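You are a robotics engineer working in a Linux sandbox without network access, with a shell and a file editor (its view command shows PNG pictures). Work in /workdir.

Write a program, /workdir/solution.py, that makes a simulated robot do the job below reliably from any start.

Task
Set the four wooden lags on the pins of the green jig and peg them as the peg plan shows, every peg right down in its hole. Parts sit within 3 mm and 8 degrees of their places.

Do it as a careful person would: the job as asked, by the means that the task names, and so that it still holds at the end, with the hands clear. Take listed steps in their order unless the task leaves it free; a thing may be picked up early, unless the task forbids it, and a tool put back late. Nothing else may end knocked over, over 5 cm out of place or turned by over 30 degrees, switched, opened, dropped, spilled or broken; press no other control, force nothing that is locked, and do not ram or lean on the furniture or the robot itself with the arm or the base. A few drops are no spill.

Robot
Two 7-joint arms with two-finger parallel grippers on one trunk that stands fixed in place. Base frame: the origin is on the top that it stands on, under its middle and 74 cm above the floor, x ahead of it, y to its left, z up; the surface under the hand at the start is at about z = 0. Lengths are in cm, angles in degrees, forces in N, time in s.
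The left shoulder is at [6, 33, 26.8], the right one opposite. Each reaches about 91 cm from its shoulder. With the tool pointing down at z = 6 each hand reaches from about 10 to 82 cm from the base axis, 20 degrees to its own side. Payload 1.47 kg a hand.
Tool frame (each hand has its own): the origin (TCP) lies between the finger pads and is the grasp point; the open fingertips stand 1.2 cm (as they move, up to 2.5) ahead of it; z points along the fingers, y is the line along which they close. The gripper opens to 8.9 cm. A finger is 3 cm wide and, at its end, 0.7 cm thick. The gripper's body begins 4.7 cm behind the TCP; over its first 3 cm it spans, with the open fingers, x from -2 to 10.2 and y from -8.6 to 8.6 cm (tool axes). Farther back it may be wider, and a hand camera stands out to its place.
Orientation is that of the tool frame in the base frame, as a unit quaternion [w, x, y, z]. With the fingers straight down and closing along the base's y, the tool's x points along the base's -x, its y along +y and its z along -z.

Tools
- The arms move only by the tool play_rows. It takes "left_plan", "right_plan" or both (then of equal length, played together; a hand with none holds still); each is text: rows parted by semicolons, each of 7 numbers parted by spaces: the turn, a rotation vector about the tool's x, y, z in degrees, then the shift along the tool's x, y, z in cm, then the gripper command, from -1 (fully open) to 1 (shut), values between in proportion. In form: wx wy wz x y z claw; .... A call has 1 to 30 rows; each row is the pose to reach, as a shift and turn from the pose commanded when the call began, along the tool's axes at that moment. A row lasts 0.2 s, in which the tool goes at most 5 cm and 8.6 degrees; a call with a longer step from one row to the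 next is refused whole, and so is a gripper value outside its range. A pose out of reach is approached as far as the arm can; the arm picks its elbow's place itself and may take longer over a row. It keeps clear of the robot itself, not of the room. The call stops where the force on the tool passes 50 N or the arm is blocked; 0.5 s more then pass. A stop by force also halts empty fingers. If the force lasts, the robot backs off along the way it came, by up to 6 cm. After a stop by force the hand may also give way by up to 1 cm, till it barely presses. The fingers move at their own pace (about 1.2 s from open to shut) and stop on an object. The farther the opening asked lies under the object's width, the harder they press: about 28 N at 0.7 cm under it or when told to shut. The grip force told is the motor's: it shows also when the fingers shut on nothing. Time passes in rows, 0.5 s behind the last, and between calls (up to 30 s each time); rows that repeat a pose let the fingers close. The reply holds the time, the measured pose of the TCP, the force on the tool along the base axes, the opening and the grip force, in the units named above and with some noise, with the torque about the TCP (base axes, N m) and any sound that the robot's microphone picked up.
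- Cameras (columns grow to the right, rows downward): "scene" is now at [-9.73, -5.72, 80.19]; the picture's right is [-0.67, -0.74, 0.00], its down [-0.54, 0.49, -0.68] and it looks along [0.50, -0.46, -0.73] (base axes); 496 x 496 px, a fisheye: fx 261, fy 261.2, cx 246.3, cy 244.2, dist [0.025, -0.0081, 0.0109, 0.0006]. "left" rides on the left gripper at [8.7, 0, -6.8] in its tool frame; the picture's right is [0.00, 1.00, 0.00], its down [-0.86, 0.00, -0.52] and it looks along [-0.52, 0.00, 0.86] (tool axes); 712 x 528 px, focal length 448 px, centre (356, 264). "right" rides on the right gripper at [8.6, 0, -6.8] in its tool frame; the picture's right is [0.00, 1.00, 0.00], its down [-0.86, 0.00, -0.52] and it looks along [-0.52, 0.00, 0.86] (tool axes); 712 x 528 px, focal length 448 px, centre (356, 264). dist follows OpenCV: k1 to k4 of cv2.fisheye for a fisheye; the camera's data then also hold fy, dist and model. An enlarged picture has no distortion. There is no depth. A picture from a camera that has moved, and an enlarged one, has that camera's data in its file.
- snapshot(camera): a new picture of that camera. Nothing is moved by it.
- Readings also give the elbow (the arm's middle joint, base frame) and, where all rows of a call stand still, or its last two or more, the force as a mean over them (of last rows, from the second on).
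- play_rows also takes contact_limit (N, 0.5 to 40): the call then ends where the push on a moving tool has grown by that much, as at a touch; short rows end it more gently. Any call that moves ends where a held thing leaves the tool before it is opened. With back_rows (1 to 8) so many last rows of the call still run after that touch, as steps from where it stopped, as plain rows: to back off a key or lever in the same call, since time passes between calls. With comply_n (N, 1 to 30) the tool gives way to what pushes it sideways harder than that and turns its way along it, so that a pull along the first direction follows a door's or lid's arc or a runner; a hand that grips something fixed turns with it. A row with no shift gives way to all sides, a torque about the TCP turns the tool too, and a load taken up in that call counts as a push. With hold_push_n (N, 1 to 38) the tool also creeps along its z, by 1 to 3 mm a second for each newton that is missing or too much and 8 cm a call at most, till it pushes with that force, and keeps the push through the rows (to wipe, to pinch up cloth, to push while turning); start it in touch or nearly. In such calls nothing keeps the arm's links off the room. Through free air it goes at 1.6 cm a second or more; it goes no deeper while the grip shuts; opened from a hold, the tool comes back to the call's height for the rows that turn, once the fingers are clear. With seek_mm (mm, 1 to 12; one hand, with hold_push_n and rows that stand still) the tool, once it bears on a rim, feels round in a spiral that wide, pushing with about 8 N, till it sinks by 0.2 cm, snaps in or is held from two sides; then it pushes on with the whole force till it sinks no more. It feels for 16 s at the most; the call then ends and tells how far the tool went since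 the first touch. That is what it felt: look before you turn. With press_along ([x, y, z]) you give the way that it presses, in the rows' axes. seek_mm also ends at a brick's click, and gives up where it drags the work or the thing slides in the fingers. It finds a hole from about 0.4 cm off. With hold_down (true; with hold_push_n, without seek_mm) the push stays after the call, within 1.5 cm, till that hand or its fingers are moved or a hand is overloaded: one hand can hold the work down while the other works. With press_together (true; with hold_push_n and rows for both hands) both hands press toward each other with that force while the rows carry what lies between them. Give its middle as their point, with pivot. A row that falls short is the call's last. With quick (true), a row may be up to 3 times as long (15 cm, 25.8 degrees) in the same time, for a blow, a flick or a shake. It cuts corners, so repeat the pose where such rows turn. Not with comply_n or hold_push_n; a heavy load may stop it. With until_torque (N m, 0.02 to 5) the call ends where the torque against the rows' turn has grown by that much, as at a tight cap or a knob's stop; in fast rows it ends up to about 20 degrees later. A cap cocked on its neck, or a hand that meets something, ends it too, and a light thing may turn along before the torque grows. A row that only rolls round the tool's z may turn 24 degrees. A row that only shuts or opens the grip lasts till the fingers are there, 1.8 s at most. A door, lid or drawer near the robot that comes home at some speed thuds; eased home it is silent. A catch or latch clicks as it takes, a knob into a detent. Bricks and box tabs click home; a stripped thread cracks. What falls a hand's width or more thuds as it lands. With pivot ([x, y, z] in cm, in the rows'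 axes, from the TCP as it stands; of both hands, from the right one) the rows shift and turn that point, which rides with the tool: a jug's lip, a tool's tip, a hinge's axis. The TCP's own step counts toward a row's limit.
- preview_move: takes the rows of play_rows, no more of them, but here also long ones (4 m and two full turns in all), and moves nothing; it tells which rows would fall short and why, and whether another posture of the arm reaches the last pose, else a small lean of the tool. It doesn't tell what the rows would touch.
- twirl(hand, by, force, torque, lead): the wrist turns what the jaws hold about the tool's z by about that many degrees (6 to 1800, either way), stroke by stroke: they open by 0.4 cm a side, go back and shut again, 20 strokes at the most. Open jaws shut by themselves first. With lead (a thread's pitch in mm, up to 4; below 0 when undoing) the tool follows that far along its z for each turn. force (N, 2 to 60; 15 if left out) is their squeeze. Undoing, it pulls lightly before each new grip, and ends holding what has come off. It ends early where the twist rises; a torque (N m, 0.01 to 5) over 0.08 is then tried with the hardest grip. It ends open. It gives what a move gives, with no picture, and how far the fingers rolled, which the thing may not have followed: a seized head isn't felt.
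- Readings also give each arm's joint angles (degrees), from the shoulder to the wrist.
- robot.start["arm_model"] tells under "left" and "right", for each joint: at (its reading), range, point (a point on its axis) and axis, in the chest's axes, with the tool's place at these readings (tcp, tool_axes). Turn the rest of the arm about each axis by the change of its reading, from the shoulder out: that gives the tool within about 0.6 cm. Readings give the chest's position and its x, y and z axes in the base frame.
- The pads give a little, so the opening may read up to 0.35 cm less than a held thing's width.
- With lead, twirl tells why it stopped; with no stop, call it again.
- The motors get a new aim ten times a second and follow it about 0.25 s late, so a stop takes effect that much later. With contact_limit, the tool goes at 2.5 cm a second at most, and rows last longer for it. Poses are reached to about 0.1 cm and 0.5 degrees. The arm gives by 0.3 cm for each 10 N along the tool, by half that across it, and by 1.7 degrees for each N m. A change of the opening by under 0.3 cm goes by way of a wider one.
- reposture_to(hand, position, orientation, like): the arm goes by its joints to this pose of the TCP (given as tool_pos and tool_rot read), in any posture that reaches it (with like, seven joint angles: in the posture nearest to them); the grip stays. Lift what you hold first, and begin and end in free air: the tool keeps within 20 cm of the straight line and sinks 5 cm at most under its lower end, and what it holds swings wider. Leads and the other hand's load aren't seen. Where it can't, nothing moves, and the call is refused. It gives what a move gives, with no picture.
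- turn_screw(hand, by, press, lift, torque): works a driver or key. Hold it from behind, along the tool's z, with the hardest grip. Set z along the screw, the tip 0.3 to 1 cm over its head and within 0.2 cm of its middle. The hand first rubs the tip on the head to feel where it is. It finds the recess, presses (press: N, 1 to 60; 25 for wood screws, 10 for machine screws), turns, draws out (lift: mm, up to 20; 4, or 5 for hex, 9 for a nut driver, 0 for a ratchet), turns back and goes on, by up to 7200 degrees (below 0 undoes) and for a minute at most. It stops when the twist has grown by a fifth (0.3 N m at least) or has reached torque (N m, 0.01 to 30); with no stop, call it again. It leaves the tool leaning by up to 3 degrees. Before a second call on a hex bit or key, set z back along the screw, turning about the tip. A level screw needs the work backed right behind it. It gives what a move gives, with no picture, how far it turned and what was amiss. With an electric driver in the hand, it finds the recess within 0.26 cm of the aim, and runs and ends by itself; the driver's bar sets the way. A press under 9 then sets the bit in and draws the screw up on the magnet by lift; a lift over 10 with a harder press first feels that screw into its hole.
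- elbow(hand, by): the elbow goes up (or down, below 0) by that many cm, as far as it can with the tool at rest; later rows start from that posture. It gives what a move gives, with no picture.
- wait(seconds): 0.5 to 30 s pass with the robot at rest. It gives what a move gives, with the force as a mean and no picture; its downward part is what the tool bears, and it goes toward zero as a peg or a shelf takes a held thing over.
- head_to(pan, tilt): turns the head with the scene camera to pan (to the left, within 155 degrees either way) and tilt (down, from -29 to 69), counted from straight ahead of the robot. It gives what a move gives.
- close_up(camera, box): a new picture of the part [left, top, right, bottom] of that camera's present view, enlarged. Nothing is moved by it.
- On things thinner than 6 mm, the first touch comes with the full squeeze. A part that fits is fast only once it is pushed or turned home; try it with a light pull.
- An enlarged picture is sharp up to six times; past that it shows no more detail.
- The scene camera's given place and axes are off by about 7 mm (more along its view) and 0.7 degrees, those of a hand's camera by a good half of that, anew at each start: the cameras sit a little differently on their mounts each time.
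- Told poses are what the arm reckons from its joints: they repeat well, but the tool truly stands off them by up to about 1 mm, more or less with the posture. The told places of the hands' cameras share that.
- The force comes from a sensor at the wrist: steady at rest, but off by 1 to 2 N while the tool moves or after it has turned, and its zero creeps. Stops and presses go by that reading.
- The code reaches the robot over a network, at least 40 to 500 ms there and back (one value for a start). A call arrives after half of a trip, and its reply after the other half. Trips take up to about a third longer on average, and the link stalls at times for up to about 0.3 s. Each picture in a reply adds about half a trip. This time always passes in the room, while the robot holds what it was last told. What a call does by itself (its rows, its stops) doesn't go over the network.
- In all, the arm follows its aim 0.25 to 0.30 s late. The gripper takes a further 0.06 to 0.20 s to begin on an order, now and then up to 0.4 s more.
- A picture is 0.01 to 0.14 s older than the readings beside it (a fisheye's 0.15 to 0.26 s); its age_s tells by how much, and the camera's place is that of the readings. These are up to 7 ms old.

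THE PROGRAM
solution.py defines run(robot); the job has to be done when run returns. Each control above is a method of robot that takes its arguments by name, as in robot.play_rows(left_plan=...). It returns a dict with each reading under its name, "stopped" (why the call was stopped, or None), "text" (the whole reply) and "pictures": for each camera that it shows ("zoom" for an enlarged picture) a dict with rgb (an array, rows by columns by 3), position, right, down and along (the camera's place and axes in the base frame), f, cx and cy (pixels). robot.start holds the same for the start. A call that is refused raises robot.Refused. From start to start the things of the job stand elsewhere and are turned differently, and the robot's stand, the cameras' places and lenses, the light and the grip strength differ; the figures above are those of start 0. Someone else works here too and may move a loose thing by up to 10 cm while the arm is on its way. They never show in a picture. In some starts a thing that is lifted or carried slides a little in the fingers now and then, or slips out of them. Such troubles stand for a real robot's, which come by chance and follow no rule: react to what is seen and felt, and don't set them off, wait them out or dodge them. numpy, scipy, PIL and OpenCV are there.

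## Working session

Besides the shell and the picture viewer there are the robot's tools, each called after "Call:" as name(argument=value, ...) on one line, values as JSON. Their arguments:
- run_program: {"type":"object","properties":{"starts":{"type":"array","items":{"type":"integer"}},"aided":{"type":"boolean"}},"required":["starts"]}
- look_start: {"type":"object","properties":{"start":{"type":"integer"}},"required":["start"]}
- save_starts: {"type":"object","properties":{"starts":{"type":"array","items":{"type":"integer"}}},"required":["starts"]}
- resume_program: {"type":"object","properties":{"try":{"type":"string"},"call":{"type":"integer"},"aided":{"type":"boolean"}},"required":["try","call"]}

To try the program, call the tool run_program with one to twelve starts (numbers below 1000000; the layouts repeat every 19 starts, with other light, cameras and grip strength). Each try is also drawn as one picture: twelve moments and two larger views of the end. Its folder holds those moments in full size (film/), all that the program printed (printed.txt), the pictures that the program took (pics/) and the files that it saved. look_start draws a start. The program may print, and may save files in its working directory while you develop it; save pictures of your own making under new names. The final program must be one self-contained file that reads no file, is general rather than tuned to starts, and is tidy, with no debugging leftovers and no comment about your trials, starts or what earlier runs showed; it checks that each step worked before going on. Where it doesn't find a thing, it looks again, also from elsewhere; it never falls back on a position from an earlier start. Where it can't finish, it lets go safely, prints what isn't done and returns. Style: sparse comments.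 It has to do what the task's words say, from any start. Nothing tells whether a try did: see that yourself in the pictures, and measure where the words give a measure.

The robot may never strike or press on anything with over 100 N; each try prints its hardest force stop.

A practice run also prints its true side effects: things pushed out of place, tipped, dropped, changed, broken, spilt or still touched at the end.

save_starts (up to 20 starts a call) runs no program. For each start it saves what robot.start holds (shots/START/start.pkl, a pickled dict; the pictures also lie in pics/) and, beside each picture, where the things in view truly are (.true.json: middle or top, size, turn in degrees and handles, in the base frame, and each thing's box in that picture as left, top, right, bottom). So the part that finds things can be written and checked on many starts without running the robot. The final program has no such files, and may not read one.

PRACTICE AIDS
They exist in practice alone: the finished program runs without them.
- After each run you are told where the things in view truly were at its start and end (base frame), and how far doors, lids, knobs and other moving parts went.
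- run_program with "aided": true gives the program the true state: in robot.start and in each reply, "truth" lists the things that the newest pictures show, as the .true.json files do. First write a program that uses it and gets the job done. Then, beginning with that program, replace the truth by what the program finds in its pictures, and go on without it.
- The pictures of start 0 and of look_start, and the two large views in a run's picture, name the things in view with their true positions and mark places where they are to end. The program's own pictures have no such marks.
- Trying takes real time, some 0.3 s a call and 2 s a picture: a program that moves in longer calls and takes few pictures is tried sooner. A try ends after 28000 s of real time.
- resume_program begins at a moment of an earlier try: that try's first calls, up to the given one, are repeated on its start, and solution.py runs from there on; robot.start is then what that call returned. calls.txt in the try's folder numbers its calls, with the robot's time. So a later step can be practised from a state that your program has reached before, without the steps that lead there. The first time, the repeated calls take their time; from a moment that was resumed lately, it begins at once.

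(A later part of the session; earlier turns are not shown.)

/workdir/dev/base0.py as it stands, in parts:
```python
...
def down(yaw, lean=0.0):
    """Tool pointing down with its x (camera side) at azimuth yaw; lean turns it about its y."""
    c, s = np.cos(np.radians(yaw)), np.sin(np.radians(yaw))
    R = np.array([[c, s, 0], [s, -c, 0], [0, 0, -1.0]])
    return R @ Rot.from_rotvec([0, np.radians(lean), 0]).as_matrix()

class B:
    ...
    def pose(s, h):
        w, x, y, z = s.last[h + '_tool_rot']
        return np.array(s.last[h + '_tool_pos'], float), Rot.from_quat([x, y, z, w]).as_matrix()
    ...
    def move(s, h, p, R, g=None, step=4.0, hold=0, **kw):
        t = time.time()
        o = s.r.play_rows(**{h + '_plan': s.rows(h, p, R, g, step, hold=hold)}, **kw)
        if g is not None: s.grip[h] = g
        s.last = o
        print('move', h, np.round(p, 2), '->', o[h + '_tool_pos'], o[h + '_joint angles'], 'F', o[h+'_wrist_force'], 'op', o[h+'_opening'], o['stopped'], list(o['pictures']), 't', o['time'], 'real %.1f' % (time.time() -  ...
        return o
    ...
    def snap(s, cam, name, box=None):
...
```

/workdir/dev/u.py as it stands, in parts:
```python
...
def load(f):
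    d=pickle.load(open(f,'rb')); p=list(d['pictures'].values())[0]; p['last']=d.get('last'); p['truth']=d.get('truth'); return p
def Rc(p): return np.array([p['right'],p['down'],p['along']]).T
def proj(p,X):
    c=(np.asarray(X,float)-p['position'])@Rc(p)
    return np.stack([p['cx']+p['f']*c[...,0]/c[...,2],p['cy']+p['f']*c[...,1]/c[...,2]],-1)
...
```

View /workdir/runs/003_start0/film.png

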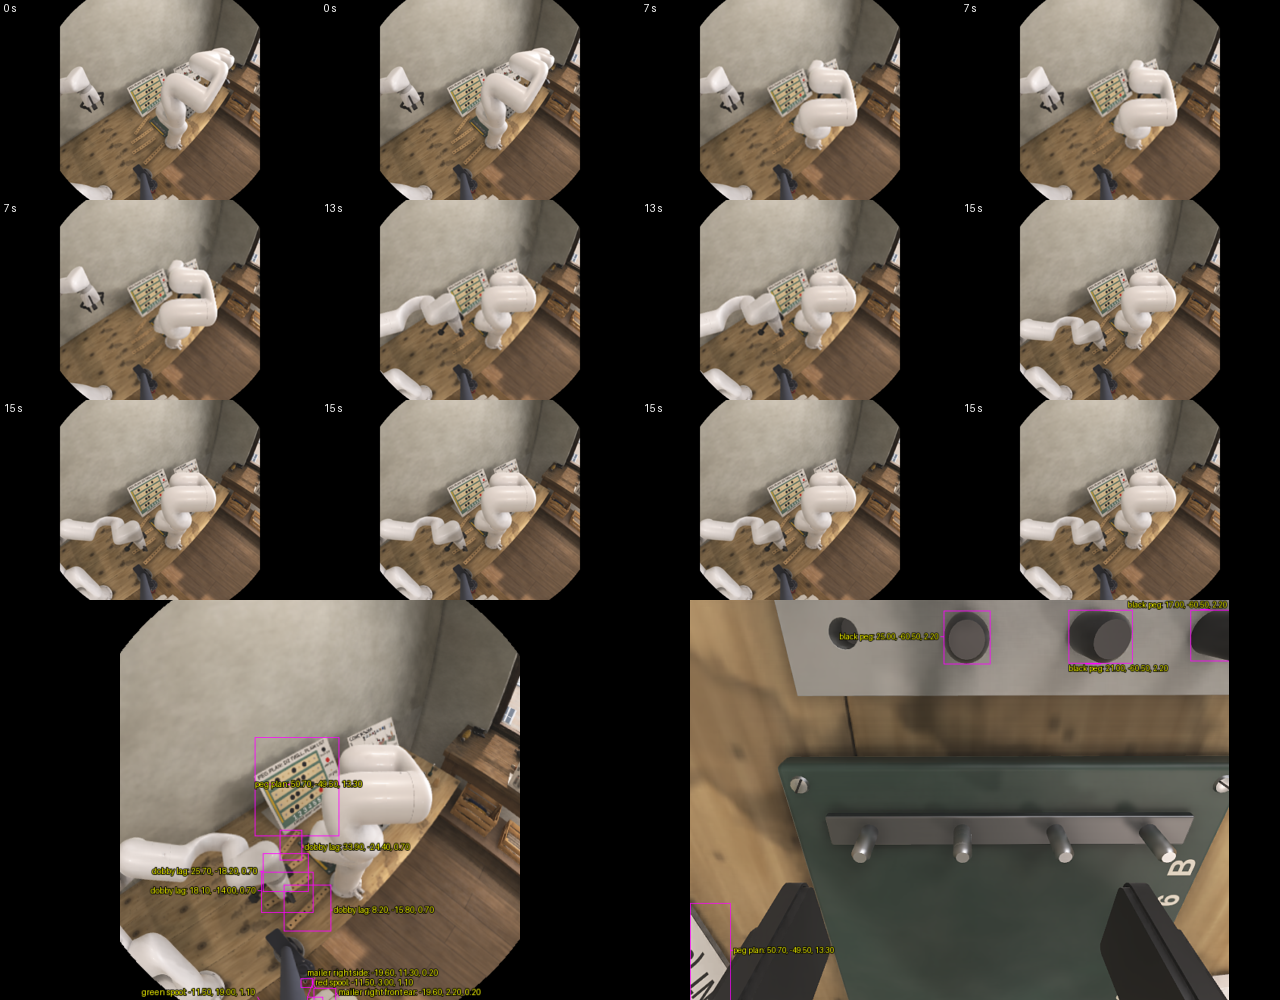

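```bash
cd /workdir; cat dev/base0.py > solution.py; cat >> solution.py <<'E'
def scan(b,h,pts,R,g):
    p0,R0=b.pose(h)
    w=Rot.from_matrix(R0.T@R).as_rotvec(degrees=True)
    rows=';'.join(' '.join('%.3f'%v for v in [*w,*(R0.T@(np.array(p)-p0)),g]) for p in pts)
    return b.r.preview_move(**{h+'_plan':rows})['text']
def run(robot):
    b = B(robot)
    b.move('right', [28, -55, 25], down(180))
    b.move('right', [28, -50, 25], down(-90))
    b.move('right', [30, -40, 25], down(0))
    b.move('right', [30, -30, 20], down(90))
    # left camera looks level along -y at the right gripper
    R=down(-90,90)
    b.move('left',[38,0,30],down(-90))
    b.move('left',[30,-8,28],down(-90,90))
    for g in (-1,0,0.4,0.7,1):
        o=b.move('right',[30,-30,20],down(90),g,hold=6)
        b.snap('left','g%.1f'%g)
        b.snap('right','r%.1f'%g)
    b.move('right', [30, -30, 20], down(0),0.7,hold=2)
    b.snap('left','side')
    b.move('right', [30, -30, 20], down(-90),0.7,hold=2)
    b.snap('left','back')
    b.move('right', [28, -55, 20], down(0),0.5)
    b.move('right', [20, -58, 15], down(90,35),0.5)
    b.move('left',[22,-2,28],down(-110,85),-1)
    b.snap('left','base')
    b.move('left',[25,5,28],down(-165,85),-1)
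    b.snap('left','pole')
    b.move('left',[25,-10,15],down(-90,35),0.2)
    for a in (31,45):
      for x in (16.5,20.7,24.9):
        R=down(90,a); off=R@np.array([-1,0,2.0])
        ys=np.arange(-50,-21,1.0)
        print('R',a,x,scan(b,'right',[np.array([x,y,4.5])-off for y in ys],R,0.5))
    b.move('right', [15, -70, 20], down(90,0),0.5)
    for a in (31,45):
      for x in (16.5,20.7,29.1):
        R=down(-90,a); off=R@np.array([-1,0,2.0])
        ys=np.arange(-21,-50,-1.0)
        print('L',a,x,scan(b,'left',[np.array([x,y,3])-off for y in ys],R,0.2))
E
```

```text
(no output)
```

Call:
run_program(starts=[0])

```text
start 0: the program ran to its end; ended at 53 s after 45 calls; force stops 0; side effects: none; picture: runs/004_start0/film.png
truly, at the start (base frame, cm): dobby lag middle [8.2, -15.8, 0.7], turned -84.0 degrees; black peg middle [13.0, -60.5, 2.2], turned -90.0 degrees; black peg middle [13.0, -64.5, 2.2], turned -90.0 degrees; black peg middle [13.0, -68.5, 2.2], turned -90.0 degrees; red peg middle [29.0, -64.5, 2.2], turned -90.0 degrees; dobby lag middle [18.1, -14.0, 0.7], turned -93.0 degrees; black peg middle [17.0, -60.5, 2.2], turned -90.0 degrees; black peg middle [17.0, -64.5, 2.2], turned -90.0 degrees; black peg middle [17.0, -68.5, 2.2], turned -90.0 degrees; dobby lag middle [25.7, -18.2, 0.7], turned -91.0 degrees; black peg middle [21.0, -60.5, 2.2], turned -90.0 degrees; black peg middle [21.0, -64.5, 2.2], turned -90.0 degrees; black peg middle [21.0, -68.5, 2.2], turned -90.0 degrees; dobby lag middle [33.9, -24.4, 0.7], turned -72.0 degrees; black peg middle [25.0, -60.5, 2.2], turned -90.0 degrees; black peg middle [25.0, -64.5, 2.2], turned -90.0 degrees
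truly, at the end (base frame, cm): dobby lag middle [8.2, -15.8, 0.7], turned -84.0 degrees; black peg middle [13.0, -64.5, 2.2], turned -90.0 degrees; black peg middle [13.0, -68.5, 2.2], turned -90.0 degrees; red peg middle [29.0, -64.5, 2.2], turned -90.0 degrees; dobby lag middle [18.1, -14.0, 0.7], turned -93.0 degrees; black peg middle [17.0, -64.5, 2.2], turned -90.0 degrees; black peg middle [17.0, -68.5, 2.2], turned -90.0 degrees; dobby lag middle [25.7, -18.2, 0.7], turned -91.0 degrees; black peg middle [21.0, -64.5, 2.2], turned -90.0 degrees; black peg middle [21.0, -68.5, 2.2], turned -90.0 degrees; dobby lag middle [33.9, -24.4, 0.7], turned -72.0 degrees; black peg middle [25.0, -64.5, 2.2], turned -90.0 degrees; black peg middle [25.0, -68.5, 2.2], turned -90.0 degrees; crank handle middle [12.0, -79.1, 2.7], turned -90.0 degrees; large gear wheel middle [22.0, -78.5, 2.3], turned -90.0 degrees; blue cap middle [5.0, -80.5, 0.7], turned -90.0 degrees
 0.0] op 3.56 None [] t 50.9 real 3.5
R 31 16.5 right hand would fall short: row 15, 16, 17, 18, 19, 20, 21, 22, 23, 24, 25, 26, 27, 28, 29 (row 15: the arm would meet the robot's body; short by 1.0 cm and 0.0 degrees; no clear posture reaches the last pose from here; it does with the tool turned by [11.0, 9.0, 5.0] degrees about the base axes)
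R 31 20.7 right hand would fall short: row 23, 24, 25, 26, 27, 28, 29 (row 23: the arm would meet the robot's body; short by 1.0 cm and 0.0 degrees; another posture of the arm reaches the last pose)
R 31 24.9 every row is in reach
R 45 16.5 right hand would fall short: row 15, 16, 17, 18, 19, 20, 21, 22, 23, 24, 25, 26, 27, 28, 29 (row 15: the arm would meet the robot's body; short by 0.4 cm and 0.0 degrees; no clear posture reaches the last pose from here; it does with the tool turned by [0.0, 11.0, 11.0] degrees about the base axes)
R 45 20.7 right hand would fall short: row 28, 29 (row 28: joint 4 at its end (1 is at the shoulder); short by 1.0 cm and 0.0 degrees; another posture of the arm reaches the last pose)
R 45 24.9 every row is in reach
move right [ 15 -70  20] -> [15.01, -69.97, 19.97] [-16.5, -26.7, -54.6, 136.2, -24.3, 62.7, -146.1] F [-0.6, 0.3, 0.1] op 2.2 None [] t 52.9 real 1.8
L 31 16.5 left hand would fall short: row 9, 10, 11, 12, 13, 14, 15, 16, 17, 18, 19, 20, 21, 22, 23, 24, 25, 26, 27, 28, 29 (row 9: the arm would meet the robot's body; short by 0.9 cm and 0.0 degrees; no clear posture reaches the last pose from here)
L 31 20.7 left hand would fall short: row 14, 15, 16, 17, 18, 19, 20, 21, 22, 23, 24, 25, 26, 27, 28, 29 (row 14: the arm would meet the robot's body; short by 0.9 cm and 0.0 degrees; another posture of the arm reaches the last pose)
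L 31 29.1 left hand would fall short: row 28, 29 (row 28: the arm is stretched; short by 0.6 cm and 0.0 degrees; no clear posture reaches the last pose from here)
L 45 16.5 left hand would fall short: row 9, 10, 11, 12, 13, 14, 15, 16, 17, 18, 19, 20, 21, 22, 23, 24, 25, 26, 27, 28, 29 (row 9: the arm would meet the robot's body; short by 0.5 cm and 0.0 degrees; no clear posture reaches the last pose from here; it does with the tool turned by [-11.0, 7.0, -8.0] degrees about the base axes)
L 45 20.7 left hand would fall short: row 14, 15, 16, 17, 18, 19, 20, 21, 22, 23, 24, 25, 26, 27, 28, 29 (row 14: the arm would meet the other arm; short by 0.8 cm and 0.0 degrees; another posture of the arm reaches the last pose)
L 45 29.1 every row is in reach
```

```bash
cd /workdir/runs/004_start0; grep ^move printed.txt | cut -c1-170; cd /workdir; cat > /tmp/t.py <<'E'
import sys; sys.path.insert(0,'dev')
from u import *
ims=[load(f'runs/004_start0/{k}.pkl')['rgb'] for k in 'g-1.0 g0.0 g0.7 side back base pole r0.7 r1.0'.split()]
M=np.vstack([np.hstack(ims[i:i+3]) for i in (0,3,6)])
Image.fromarray(M).resize((1922,1426)).save('v/a.png')
E
python3 /tmp/t.py
```

```text
move right [ 28 -55  25] -> [28.03, -54.97, 24.99] [-73.0, -35.7, 23.3, 142.5, 14.0, 71.5, 121.7] F [0.0, -0.2, -0.3] op 8.88 None [] t 2.4 real 2.3
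move right [ 28 -50  25] -> [27.99, -50.0, 25.0] [-48.0, -40.7, 8.3, 147.7, 5.7, 72.5, 46.3] F [-0.6, 0.1, 0.1] op 8.88 None [] t 5.6 real 2.8
move right [ 30 -40  25] -> [30.0, -39.97, 24.99] [-18.1, -46.5, 1.6, 151.0, 1.1, 75.7, -17.2] F [-0.5, 0.3, 0.2] op 8.88 None [] t 8.8 real 4.0
move right [ 30 -30  20] -> [30.11, -29.98, 20.09] [13.0, -47.7, -5.3, 159.6, -4.0, 67.8, -79.1] F [-0.5, 0.3, 0.0] op 8.88 None [] t 12.0 real 3.1
move left [38  0 30] -> [38.0, 0.02, 29.97] [33.8, -3.9, 11.8, 109.3, 0.6, 74.5, -44.5] F [-0.3, 0.0, 0.5] op 8.88 None [] t 15.3 real 3.8
move left [30 -8 28] -> [30.04, -7.97, 28.04] [52.8, -13.3, -13.4, 154.4, 121.8, 64.6, -149.8] F [-1.7, -0.8, 0.0] op 8.88 None [] t 18.5 real 3.0
move right [ 30 -30  20] -> [29.96, -29.98, 20.02] [12.9, -47.6, -5.1, 159.6, -4.1, 68.0, -78.8] F [-0.4, 0.4, 0.1] op 8.88 None [] t 20.5 real 2.6
move right [ 30 -30  20] -> [29.98, -30.0, 20.01] [13.0, -47.6, -5.2, 159.6, -4.2, 68.0, -79.2] F [-0.3, 0.4, 0.0] op 4.44 None [] t 22.7 real 1.8
move right [ 30 -30  20] -> [29.98, -30.0, 20.01] [12.9, -47.6, -5.1, 159.6, -4.1, 68.0, -78.8] F [-0.4, 0.4, -0.1] op 2.65 None [] t 24.9 real 1.7
move right [ 30 -30  20] -> [30.04, -30.08, 20.0] [12.8, -47.9, -5.5, 159.9, -4.1, 67.7, -79.1] F [-0.4, 0.3, 0.2] op 1.32 None [] t 27.2 real 1.7
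move right [ 30 -30  20] -> [30.0, -30.01, 19.99] [13.1, -47.6, -5.2, 159.7, -4.2, 68.0, -79.2] F [-0.4, 0.2, 0.1] op 0.0 None [] t 29.4 real 1.9
move right [ 30 -30  20] -> [30.03, -29.94, 19.95] [-8.9, -48.5, 14.3, 159.3, 11.4, 69.0, -3.5] F [-0.6, 0.5, 0.3] op 1.4 None [] t 33.2 real 3.0
move right [ 30 -30  20] -> [29.95, -30.03, 19.98] [-31.3, -56.6, 32.4, 158.4, 27.5, 75.2, 70.5] F [-0.3, 0.3, -0.1] op 1.4 None [] t 36.9 real 3.1
move right [ 28 -55  20] -> [27.97, -54.97, 19.97] [-30.2, -30.9, -13.7, 149.5, -7.8, 61.0, -38.1] F [-0.6, 0.5, 0.1] op 2.2 None [] t 40.4 real 3.5
move right [ 20 -58  15] -> [19.95, -58.05, 15.08] [1.1, -5.6, -70.3, 133.2, 7.5, 81.3, -161.0] F [-0.8, -0.1, 0.3] op 2.2 None [] t 43.9 real 4.7
move left [22 -2 28] -> [21.97, -2.01, 28.0] [50.1, -24.8, -19.7, 160.7, 89.9, 72.0, -137.5] F [-1.9, -1.1, -0.2] op 8.88 None [] t 45.3 real 1.4
move left [25  5 28] -> [25.05, 4.99, 27.95] [45.7, 19.6, -25.0, 112.5, 49.7, 127.3, -151.5] F [-1.0, -0.9, -0.1] op 8.88 None [] t 47.6 real 2.4
move left [ 25 -10  15] -> [24.97, -9.97, 15.01] [65.6, -4.9, 2.1, 145.9, 63.1, 14.2, -81.2] F [-0.9, -0.5, 0.0] op 3.56 None [] t 50.9 real 3.5
move right [ 15 -70  20] -> [15.01, -69.97, 19.97] [-16.5, -26.7, -54.6, 136.2, -24.3, 62.7, -146.1] F [-0.6, 0.3, 0.1] op 2.2 None [] t 52.9 real 1.8
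```

View /workdir/v/a.png

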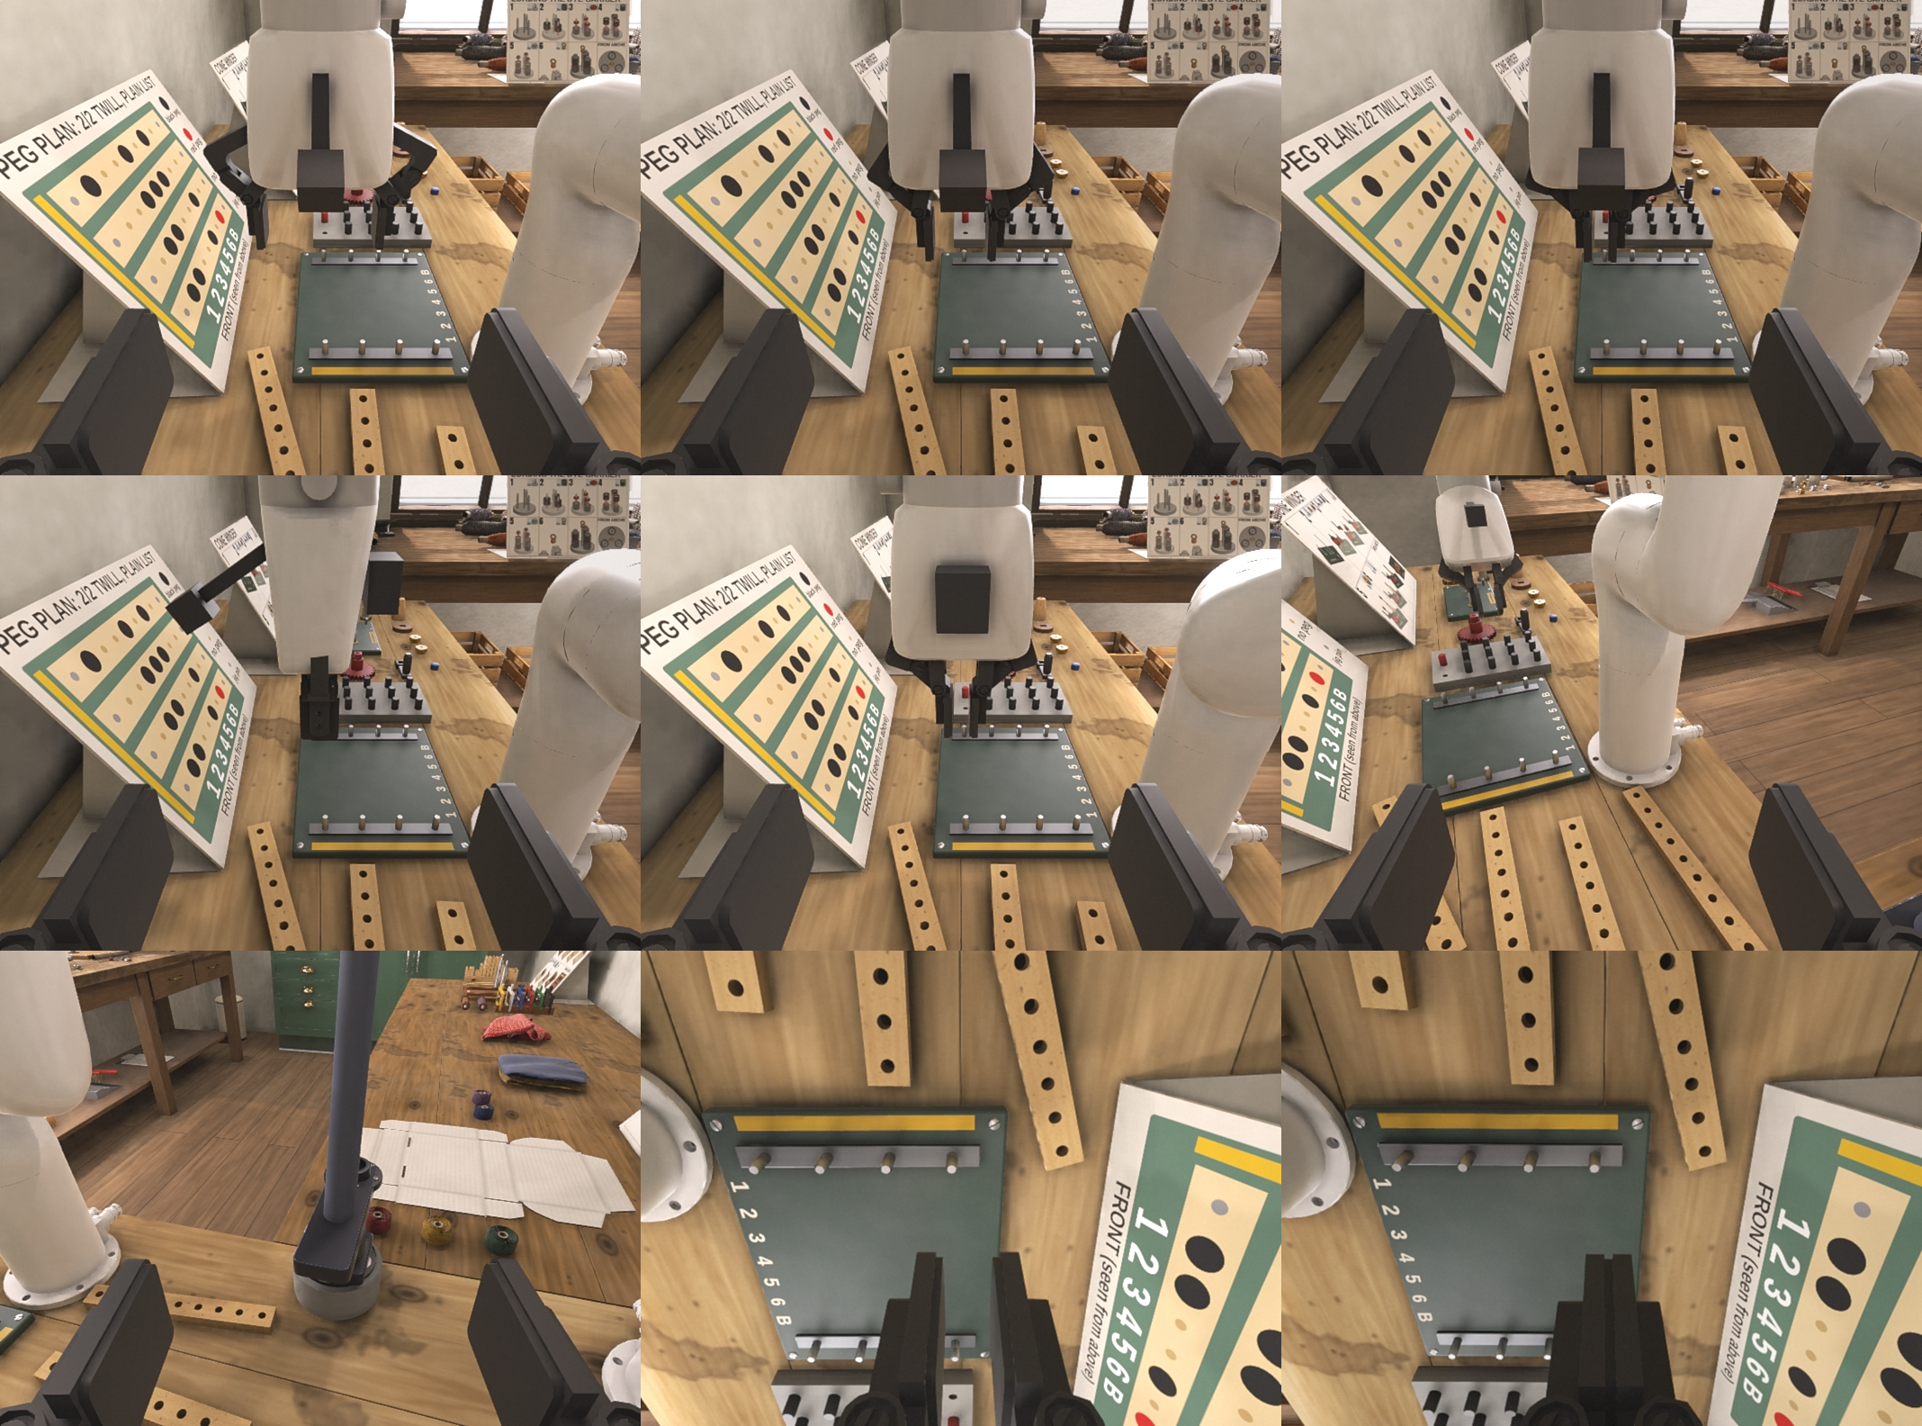

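```bash
cd /workdir; cat > dev/kin0.py <<'E'
def turn(axis, a):
    a = np.radians(a); c, s = np.cos(a), np.sin(a)
    R = np.zeros(np.shape(a) + (3, 3)); i, j = (axis + 1) % 3, (axis + 2) % 3
    R[..., axis, axis] = 1; R[..., i, i] = c; R[..., j, j] = c; R[..., j, i] = s; R[..., i, j] = -s
    return R
def wrap(a): return (a + 180) % 360 - 180
class Kin:
    AX = (2, 1, 2, 1, 2, 1, 2)
    def __init__(s, start, hand):
        m = start['arm_model'][hand]
        s.sign = np.where(np.array(s.AX) == 2, np.sign(m['axis'][0][2]), 1.0)
        s.range = np.array(m['range'])
        pts = np.array(m['point'] + [m['tcp']]) + start['chest position']
        R = np.eye(3); s.step = [pts[0]]
        for k in range(7):
            R = R @ turn(s.AX[k], s.sign[k] * m['at'][k]); s.step.append(R.T @ (pts[k + 1] - pts[k]))
        s.tool = R.T @ np.array(m['tool_axes']).T
    def frames(s, q):
        q = np.atleast_2d(q) * s.sign
        R = np.eye(3)[None]; p = np.zeros((len(q), 3)); out = []
        for k in range(7):
            p = p + R @ s.step[k]; R = R @ turn(s.AX[k], q[:, k]); out.append((p, R))
        out.append((p + R @ s.step[7], R @ s.tool))
        return out
    def ik(s, p, R, q7=np.arange(-170, 171, 5.0)):
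        up = s.step[2] + s.step[3]; fore = s.step[4]
        R6 = R @ s.tool.T @ turn(2, -q7)
        W = p - R @ s.tool.T @ s.step[7] - R6 @ s.step[6] - s.step[0]
        d2 = (W ** 2).sum(1); a, b = np.linalg.norm(up), np.linalg.norm(fore)
        out = []
        with np.errstate(invalid='ignore'):
            q4 = np.degrees(np.arccos((d2 - a * a - b * b) / (2 * a * b)) + np.arctan2(up[0], up[2]) - np.arctan2(fore[0], fore[2]))
            w4 = turn(1, -q4) @ up + fore
            w6 = np.einsum('nji,nj->ni', R6, W)
            for side in (1, -1):
                q6 = wrap(np.degrees(side * np.arccos(w4[:, 2] / np.hypot(w6[:, 0], w6[:, 2])) - np.arctan2(w6[:, 0], w6[:, 2])))
                w5 = np.einsum('nij,nj->ni', turn(1, q6), w6)
                q5 = wrap(np.degrees(np.arctan2(w4[:, 1], w4[:, 0]) - np.arctan2(w5[:, 1], w5[:, 0])))
                R3 = R6 @ turn(1, -q6) @ turn(2, -q5) @ turn(1, -q4)
                q1 = np.degrees(np.arctan2(R3[:, 1, 2], R3[:, 0, 2])); q2 = np.degrees(np.arccos(R3[:, 2, 2])); q3 = np.degrees(np.arctan2(R3[:, 2, 1], -R3[:, 2, 0]))
                out += [np.stack([q1, q2, q3, q4, q5, q6, q7], 1), np.stack([wrap(q1 + 180), -q2, wrap(q3 + 180), q4, q5, q6, q7], 1)]
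        q = np.concatenate(out) * s.sign
        return q[((q > s.range[:, 0]) & (q < s.range[:, 1])).all(1)]
E
cat dev/base0.py dev/kin0.py > /tmp/k.py; cat >> /tmp/k.py <<'E'
np.set_printoptions(precision=2,suppress=True,linewidth=150)
st=pickle.load(open('shots/0/start.pkl','rb'))
for h in ('left','right'):
    k=Kin(st,h); print(np.array(k.step),k.tool)
    p,R=B(type('x',(),{'start':st})).pose(h)
    q=k.ik(p,R); f=k.frames(q)[-1]; print(len(q),abs(f[0]-p).max(),abs(f[1]-R).max())
print(k.frames([1.1, -5.6, -70.3, 133.2, 7.5, 81.3, -161.0])[-1][0])
R=down(105,40);q=k.ik(np.array([16.5,-33,5])-R@[-1,0,2],R);print(q[abs(q[:,2])<100])
E
python3 /tmp/k.py
```

```text
[[ 6.   33.   26.8 ]
 [ 0.    0.    0.  ]
 [-0.   -0.   29.31]
 [ 5.25  0.   -0.  ]
 [-7.75 -0.   34.25]
 [ 0.    0.    0.  ]
 [-7.6   0.    9.7 ]
 [-0.    0.01 14.98]] [[-1.  0. -0.]
 [-0. -1. -0.]
 [-0. -0.  1.]]
53 0.008397708702588602 1.8266093578965178e-06
[[  6.   -33.    26.8 ]
 [  0.     0.     0.  ]
 [ -0.     0.    29.3 ]
 [  5.25  -0.     0.  ]
 [ -7.75   0.01  34.25]
 [  0.     0.     0.  ]
 [ -7.6   -0.01   9.7 ]
 [ -0.    -0.01  14.98]] [[-1. -0. -0.]
 [ 0. -1. -0.]
 [-0. -0.  1.]]
75 0.006277676349370154 4.1406032491196273e-07
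[[ 19.98 -58.02  15.07]]
[[  24.26   69.8   -81.56  162.34 -122.9   -89.83  -55.  ]
 [  22.45   61.77  -80.19  161.34 -125.15  -83.58  -50.  ]
 [  20.38   54.35  -78.31  160.36 -127.72  -77.96  -45.  ]
 [  17.96   47.58  -75.85  159.42 -130.52  -72.98  -40.  ]
 [  15.06   41.45  -72.73  158.52 -133.49  -68.63  -35.  ]
 [  11.51   35.97  -68.79  157.66 -136.6   -64.85  -30.  ]
 [   7.13   31.09  -63.88  156.85 -139.8   -61.59  -25.  ]
 [   1.62   26.82  -57.73  156.09 -143.07  -58.79  -20.  ]
 [  -5.32   23.17  -50.03  155.39 -146.4   -56.39  -15.  ]
 [ -14.03   20.21  -40.48  154.74 -149.76  -54.35  -10.  ]
 [ -24.68   18.01  -28.91  154.16 -153.16  -52.62   -5.  ]
 [ -37.     16.67  -15.6   153.64 -156.58  -51.17    0.  ]
 [ -50.09   16.25   -1.47  153.18 -160.01  -49.97    5.  ]
 [ -62.63   16.71   12.16  152.8  -163.46  -49.     10.  ]
 [ -73.61   17.89   24.27  152.48 -166.92  -48.23   15.  ]
 [ -82.66   19.61   34.48  152.24 -170.39  -47.66   20.  ]
 [ -89.91   21.73   42.91  152.07 -173.86  -47.27   25.  ]
 [-106.92   32.4    64.81  152.14  172.25  -47.42   45.  ]
 [-109.38   35.45   68.5   152.34  168.78  -47.9    50.  ]
 [-111.43   38.63   71.77  152.61  165.32  -48.56   55.  ]
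 [-113.15   41.96   74.69  152.96  161.86  -49.41   60.  ]
 [-114.6    45.46   77.33  153.37  158.42  -50.49   65.  ]
 [-115.82   49.16   79.71  153.85  154.99  -51.8    70.  ]
 [-116.84   53.07   81.89  154.4   151.58  -53.37   75.  ]
 [-117.71   57.23   83.86  155.01  148.19  -55.24   80.  ]
 [-118.42   61.69   85.66  155.68  144.85  -57.43   85.  ]
 [-119.01   66.49   87.28  156.41  141.54  -60.01   90.  ]
 [-119.47   71.68   88.75  157.19  138.3   -63.01   95.  ]
 [-119.8    77.32   90.05  158.03  135.14  -66.5   100.  ]
 [-120.03   83.46   91.21  158.91  132.09  -70.53  105.  ]
 [-120.13   90.17   92.22  159.83  129.18  -75.16  110.  ]
 [-120.12   97.47   93.08  160.78  126.48  -80.42  115.  ]
 [-119.98  105.36   93.82  161.77  124.04  -86.34  120.  ]
 [-119.71  113.77   94.46  162.79  121.96  -92.84  125.  ]
 [-155.74  -69.8    98.44  162.34 -122.9   -89.83  -55.  ]
 [-157.55  -61.77   99.81  161.34 -125.15  -83.58  -50.  ]
 [  63.16  -53.07  -98.11  154.4   151.58  -53.37   75.  ]
 [  62.29  -57.23  -96.14  155.01  148.19  -55.24   80.  ]
 [  61.58  -61.69  -94.34  155.68  144.85  -57.43   85.  ]
 [  60.99  -66.49  -92.72  156.41  141.54  -60.01   90.  ]
 [  60.53  -71.68  -91.25  157.19  138.3   -63.01   95.  ]
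 [  60.2   -77.32  -89.95  158.03  135.14  -66.5   100.  ]
 [  59.97  -83.46  -88.79  158.91  132.09  -70.53  105.  ]
 [  59.87  -90.17  -87.78  159.83  129.18  -75.16  110.  ]
 [  59.88  -97.47  -86.92  160.78  126.48  -80.42  115.  ]
 [  60.02 -105.36  -86.18  161.77  124.04  -86.34  120.  ]
 [  60.29 -113.77  -85.54  162.79  121.96  -92.84  125.  ]
 [-169.54   71.41   97.73  173.26  -40.79   83.78 -110.  ]
 [-168.32   79.04   94.13  172.43  -45.33   89.05 -105.  ]
 [-167.55   87.45   90.9   171.55  -49.43   95.2  -100.  ]
 [-167.23   96.57   87.93  170.61  -53.03  102.2   -95.  ]
 [-167.4   106.28   85.1   169.62  -56.06  109.92  -90.  ]
 [-168.13  116.29   82.28  168.61  -58.43  118.12  -85.  ]
 [  63.15  111.13  -95.99  164.87   60.67  145.46  135.  ]
 [  64.54  103.08  -97.17  165.93   61.02  138.6   140.  ]
 [  66.23   94.11  -98.77  166.98   60.61  130.92  145.  ]
 [ -61.13  -30.5    19.55  174.92   28.2    74.37 -170.  ]
 [ -49.78  -29.47    6.02  175.44   22.59   71.81 -165.  ]
 [ -38.86  -29.74   -7.25  175.85   16.77   69.91 -160.  ]
 [ -29.06  -31.07  -19.56  176.14   10.81   68.61 -155.  ]
 [ -20.67  -33.26  -30.56  176.3     4.74   67.9  -150.  ]
 [ -13.68  -36.11  -40.24  176.34   -1.38   67.75 -145.  ]
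 [  -7.91  -39.53  -48.71  176.25   -7.48   68.15 -140.  ]
 [  -3.15  -43.45  -56.16  176.03  -13.51   69.12 -135.  ]
 [   0.78  -47.87  -62.73  175.69  -19.41   70.68 -130.  ]
 [   4.02  -52.82  -68.54  175.23  -25.15   72.88 -125.  ]
 [   6.67  -58.35  -73.68  174.66  -30.65   75.75 -120.  ]
 [   8.8   -64.53  -78.23  174.    -35.88   79.36 -115.  ]
 [  10.46  -71.41  -82.27  173.26  -40.79   83.78 -110.  ]
 [  11.68  -79.04  -85.87  172.43  -45.33   89.05 -105.  ]
 [  12.45  -87.45  -89.1   171.55  -49.43   95.2  -100.  ]
 [  12.77  -96.57  -92.07  170.61  -53.03  102.2   -95.  ]
 [  12.6  -106.28  -94.9   169.62  -56.06  109.92  -90.  ]
 [-116.85 -111.13   84.01  164.87   60.67  145.46  135.  ]
 [-115.46 -103.08   82.83  165.93   61.02  138.6   140.  ]
 [-113.77  -94.11   81.23  166.98   60.61  130.92  145.  ]
 [-111.69  -84.53   79.07  168.02   59.41  122.73  150.  ]
 [-109.08  -74.8    76.19  169.05   57.44  114.41  155.  ]
 [-105.8   -65.36   72.4   170.05   54.77  106.39  160.  ]
 [-101.65  -56.61   67.5   171.02   51.47   98.97  165.  ]
 [ -96.4   -48.82   61.25  171.94   47.63   92.34  170.  ]]
```

```bash
cd /workdir; cat > dev/sph0.py <<'E'
def chain(a, b, r, n): return [(*(np.array(a) + (np.array(b) - a) * t), r) for t in np.linspace(0, 1, n)]
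BALLS = [
 [(0,0,-8,4.6),(0,-1.5,-3,4.8),(0,-1.5,0,4.9),(0,2,0,4.9)],
 [(0,6,0,5.3),(0,6.5,5,5.3),(0,6,10,5.2),(0,4,14,5),(0,1,16,4.8),(0,0,20,4.5)],
 [(0,0,23,4.5),(2.5,0,26.5,4.6),(5.25,0,29.3,4.8),(5.25,-3,29.3,4.6)],
 [(0,-6.5,0,4.6),(-3.5,-6.5,3.5,4.2),(-6.5,-6,7.5,4.2),(-7.75,-3.5,11,4.3),(-7.75,0,14,4.3)],
 chain((0,0,-16),(0,0,-7),4.2,3)+[(0,0,-2,4.2),(0,0,0,4.2)],
 [(0,2,0,3.8),(-4,0,0,4),(-7.6,0,-1,4.2),(-7.6,0,3,4.2),(-7.6,0,7,4.2)],
 [],
 [(0,2,-12,4),(0,-2,-12,4),(0,2.7,-8,3.3),(0,-2.7,-8,3.3),(0,4,-4.8,1.8),(0,-4,-4.8,1.8),(-3.5,0,-10,2.6),(8.7,0,-7.7,2.5),(6,0,-10,1.5),(0,0,-2,2.5)]]
TRUNK=[(0,0,2,4.4),(3,0,10,3.2),(-2,0,10,3.2)]+chain((-1,0,12),(-16,0,75),2.2,14)+[b for y in (33,-33) for b in chain((6,y,2),(6,y,16),4.6,5)]
E
cat dev/base0.py dev/kin0.py dev/sph0.py > /tmp/k.py; cat >> /tmp/k.py <<'E'
import sys; sys.path.insert(0,'dev')
from u import *
st=pickle.load(open('shots/0/start.pkl','rb'))
K={h:Kin(st,h) for h in ('left','right')}
def draw(p,last,hands,sc=1):
    im=cv2.resize(np.ascontiguousarray(p['rgb']),None,fx=sc,fy=sc,interpolation=cv2.INTER_CUBIC)
    S=[(np.array(b[:3]),b[3],7) for b in TRUNK]
    for h in hands:
        for i,((o,R),bs) in enumerate(zip(K[h].frames(last[h+'_joint angles']),BALLS)):
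            if i==2: o=K[h].step[0][None]
            S+=[(o[0]+R[0]@b[:3],b[3],i) for b in bs]
    for c,r,i in S:
        d=c-p['position']; L=np.linalg.norm(d)
        if d@p['along']<r+2: continue
        d/=L; a=np.cross(d,[0.1,0.2,1]);a/=np.linalg.norm(a);b=np.cross(d,a);t=np.linspace(0,6.3,40)[:,None]
        X=d*np.sqrt(1-(r/L)**2)+r/L*(a*np.cos(t)+b*np.sin(t))
        if 'dist' in p:
            uv=cv2.fisheye.projectPoints((X@Rc(p))[None],np.zeros(3),np.zeros(3),np.array([[p['f'],0,p['cx']],[0,p['fy'],p['cy']],[0,0,1]]),p['dist'])[0][0]
        else: uv=proj(p,X+p['position'])
        cv2.polylines(im,[np.int32(uv*sc)],True,[(255,0,0),(0,200,0),(0,0,255),(255,0,255)][i%4],1,cv2.LINE_AA)
    return im
ims=[]
for k in 'g0.7 side base pole'.split():
    p=load(f'runs/004_start0/{k}.pkl'); ims.append(draw(p,p['last'],['right']))
s2=pickle.load(open('shots/1/start.pkl','rb'))
sc=draw(s2['pictures']['scene'],s2,['left','right'],1424/496)[:900]
Image.fromarray(np.vstack([np.hstack(ims[:2]),np.hstack(ims[2:]),sc])).save('v/a.png')
E
python3 /tmp/k.py
```

```text
(no output)
```

View /workdir/v/a.png

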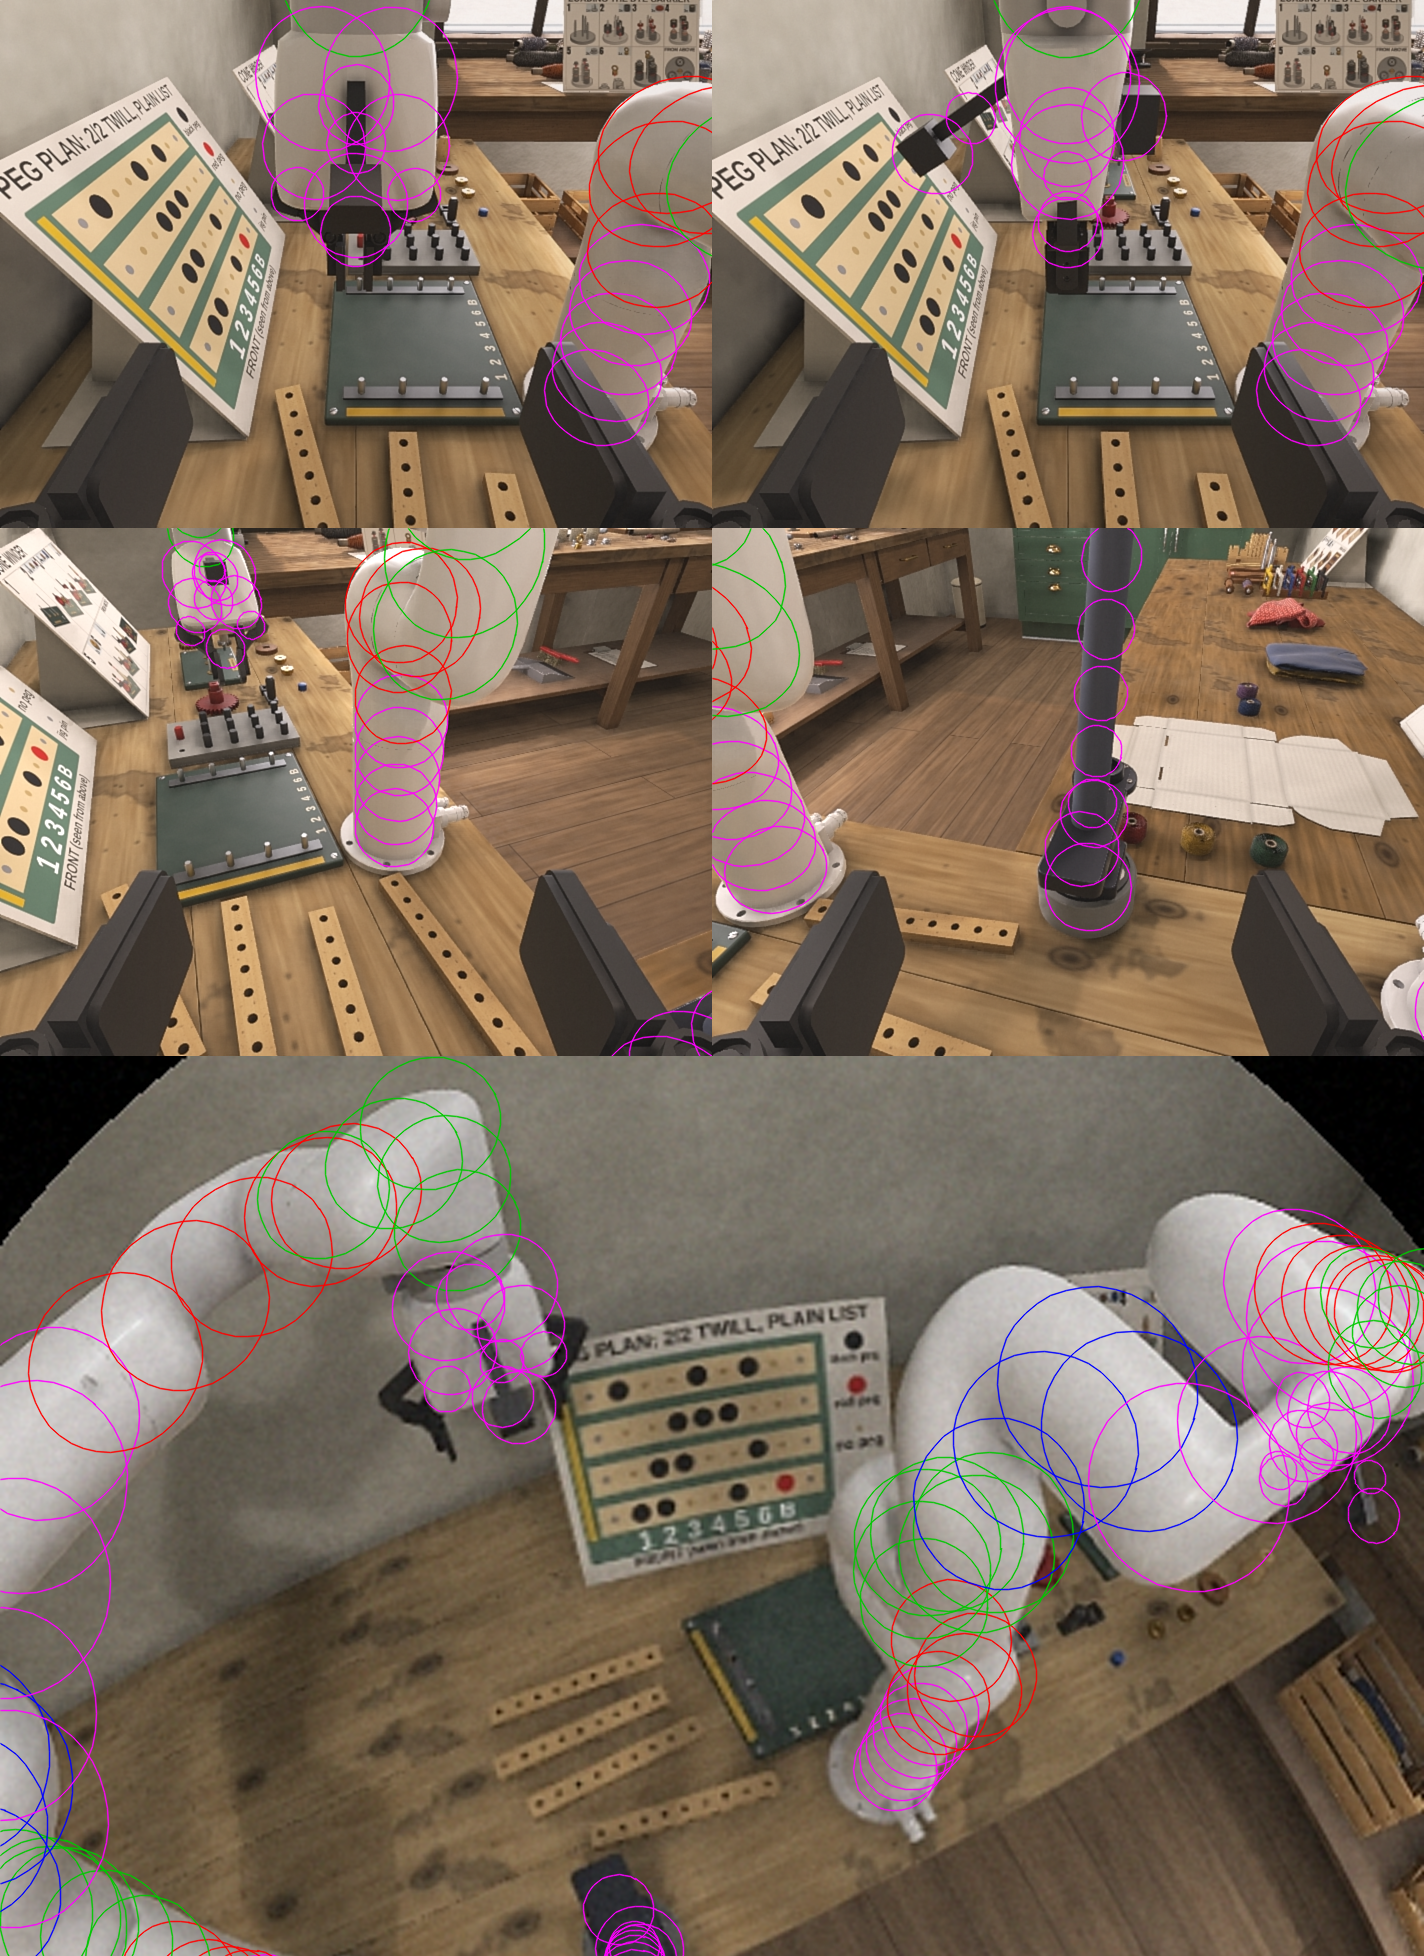

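```bash
cd /workdir; cat dev/base0.py dev/kin0.py > solution.py; cat >> solution.py <<'E'
def run(robot):
    b = B(robot); K={h:Kin(robot.start,h) for h in ('left','right')}
    def rp(h,p,R,flip=False):
        q=K[h].ik(np.array(p,float),R)
        q=q[(q[:,5]<0)==flip]
        q=q[np.argmin(abs(q[:,2]))]
        t=time.time()
        try:
            o=robot.reposture_to(hand=h,position=list(map(float,p)),orientation=list(map(float,np.roll(Rot.from_matrix(R).as_quat(),1))),like=list(map(float,q)))
        except robot.Refused as e:
            print('REFUSED',e,q.round()); return
        b.last=o
        print('rp',h,np.round(p,2),o[h+'_tool_pos'],q.round(1),o[h+'_joint angles'],o['stopped'],'t',o['time'],'real %.1f'%(time.time()-t),[k for k in o if k not in robot.start])
    def cam(c,hd,a=31):
        R=down(hd,a); return np.array(c)-R@[8.7,0,-6.8],R
    def grip(top,hd,a=40):
        R=down(hd,a); f=np.array([np.cos(np.radians(hd)),np.sin(np.radians(hd)),0])
        return np.array(top)-[0,0,1.5]-0.2*f-R@[-1.5,0,2.5],R
    t0=time.time(); print(t0)
    rp('left',[32,10,48],down(-115,110)); b.snap('left','arm0')
    views=[([23,-43,27],110,31),([23,-50,16],100,31),([23,-36,16],90,31),([23,-32,24],90,0),([33,-44,24],0,0),([25,-56,24],-90,0),([23,-62,20],80,31)]
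    for i,v in enumerate(views):
        rp('right',*cam(*v)); b.snap('right','j%d'%i)
        if i in (0,3,5): b.snap('left','arm%d'%(i+1))
        if i in (1,2): b.snap('right','jz%d'%i,[156,64,556,364])
    rp('right',*grip([25,-60.5,7],90))
    b.move('right',*grip([25,-60.5,7],90),0.4,hold=4); b.snap('right','p0')
    b.move('right',*grip([25,-60.5,3.8],90),contact_limit=8); b.snap('right','p1')
    b.move('right',*b.pose('right'),1,hold=3); b.snap('right','p2'); print(b.last['text'])
    b.move('right',*grip([25,-60.5,9],90),step=1); b.snap('right','p3'); b.snap('right','p3z',[256,330,456,480])
    rp('left',[25,-35,16],down(-90,80)); b.move('left',[25,-43,7],down(-90,80))
    o=b.snap('left','l0')['pictures']['left']
    def zoom(name,X):
        c=np.array([o['right'],o['down'],o['along']])@(np.array(X)-o['position']); u,v=356+448*c[0]/c[2],264+448*c[1]/c[2]
        b.snap('left',name,[int(u-80),max(0,int(v-60)),int(u+80),max(120,int(v+60))])
    zoom('lz',[25,-60.5,7.3])
    for dx,dy in [(0,0),(.1,0),(.2,0),(-.2,0),(.3,0),(0,.15),(0,-.15),(0,.3),(0,-.3)]:
        b.move('right',*grip([25+dx,-60.5+dy,5.6],90))
        r=b.move('right',*grip([25+dx,-60.5+dy,3.4],90),step=0.25,contact_limit=8)
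        print('TEST',dx,dy,(b.pose('right')[0]-grip([25,-60.5,3.8],90)[0]).round(2),r['right_torque'],[k for k in r if k not in robot.start])
    b.move('right',*grip([25,-60.5,9],90),step=1); b.snap('right','p4z',[256,330,456,480])
    zoom('lz2',[25,-60.5,7.3])
    print(time.time()-t0)
E
```

```text
(no output)
```

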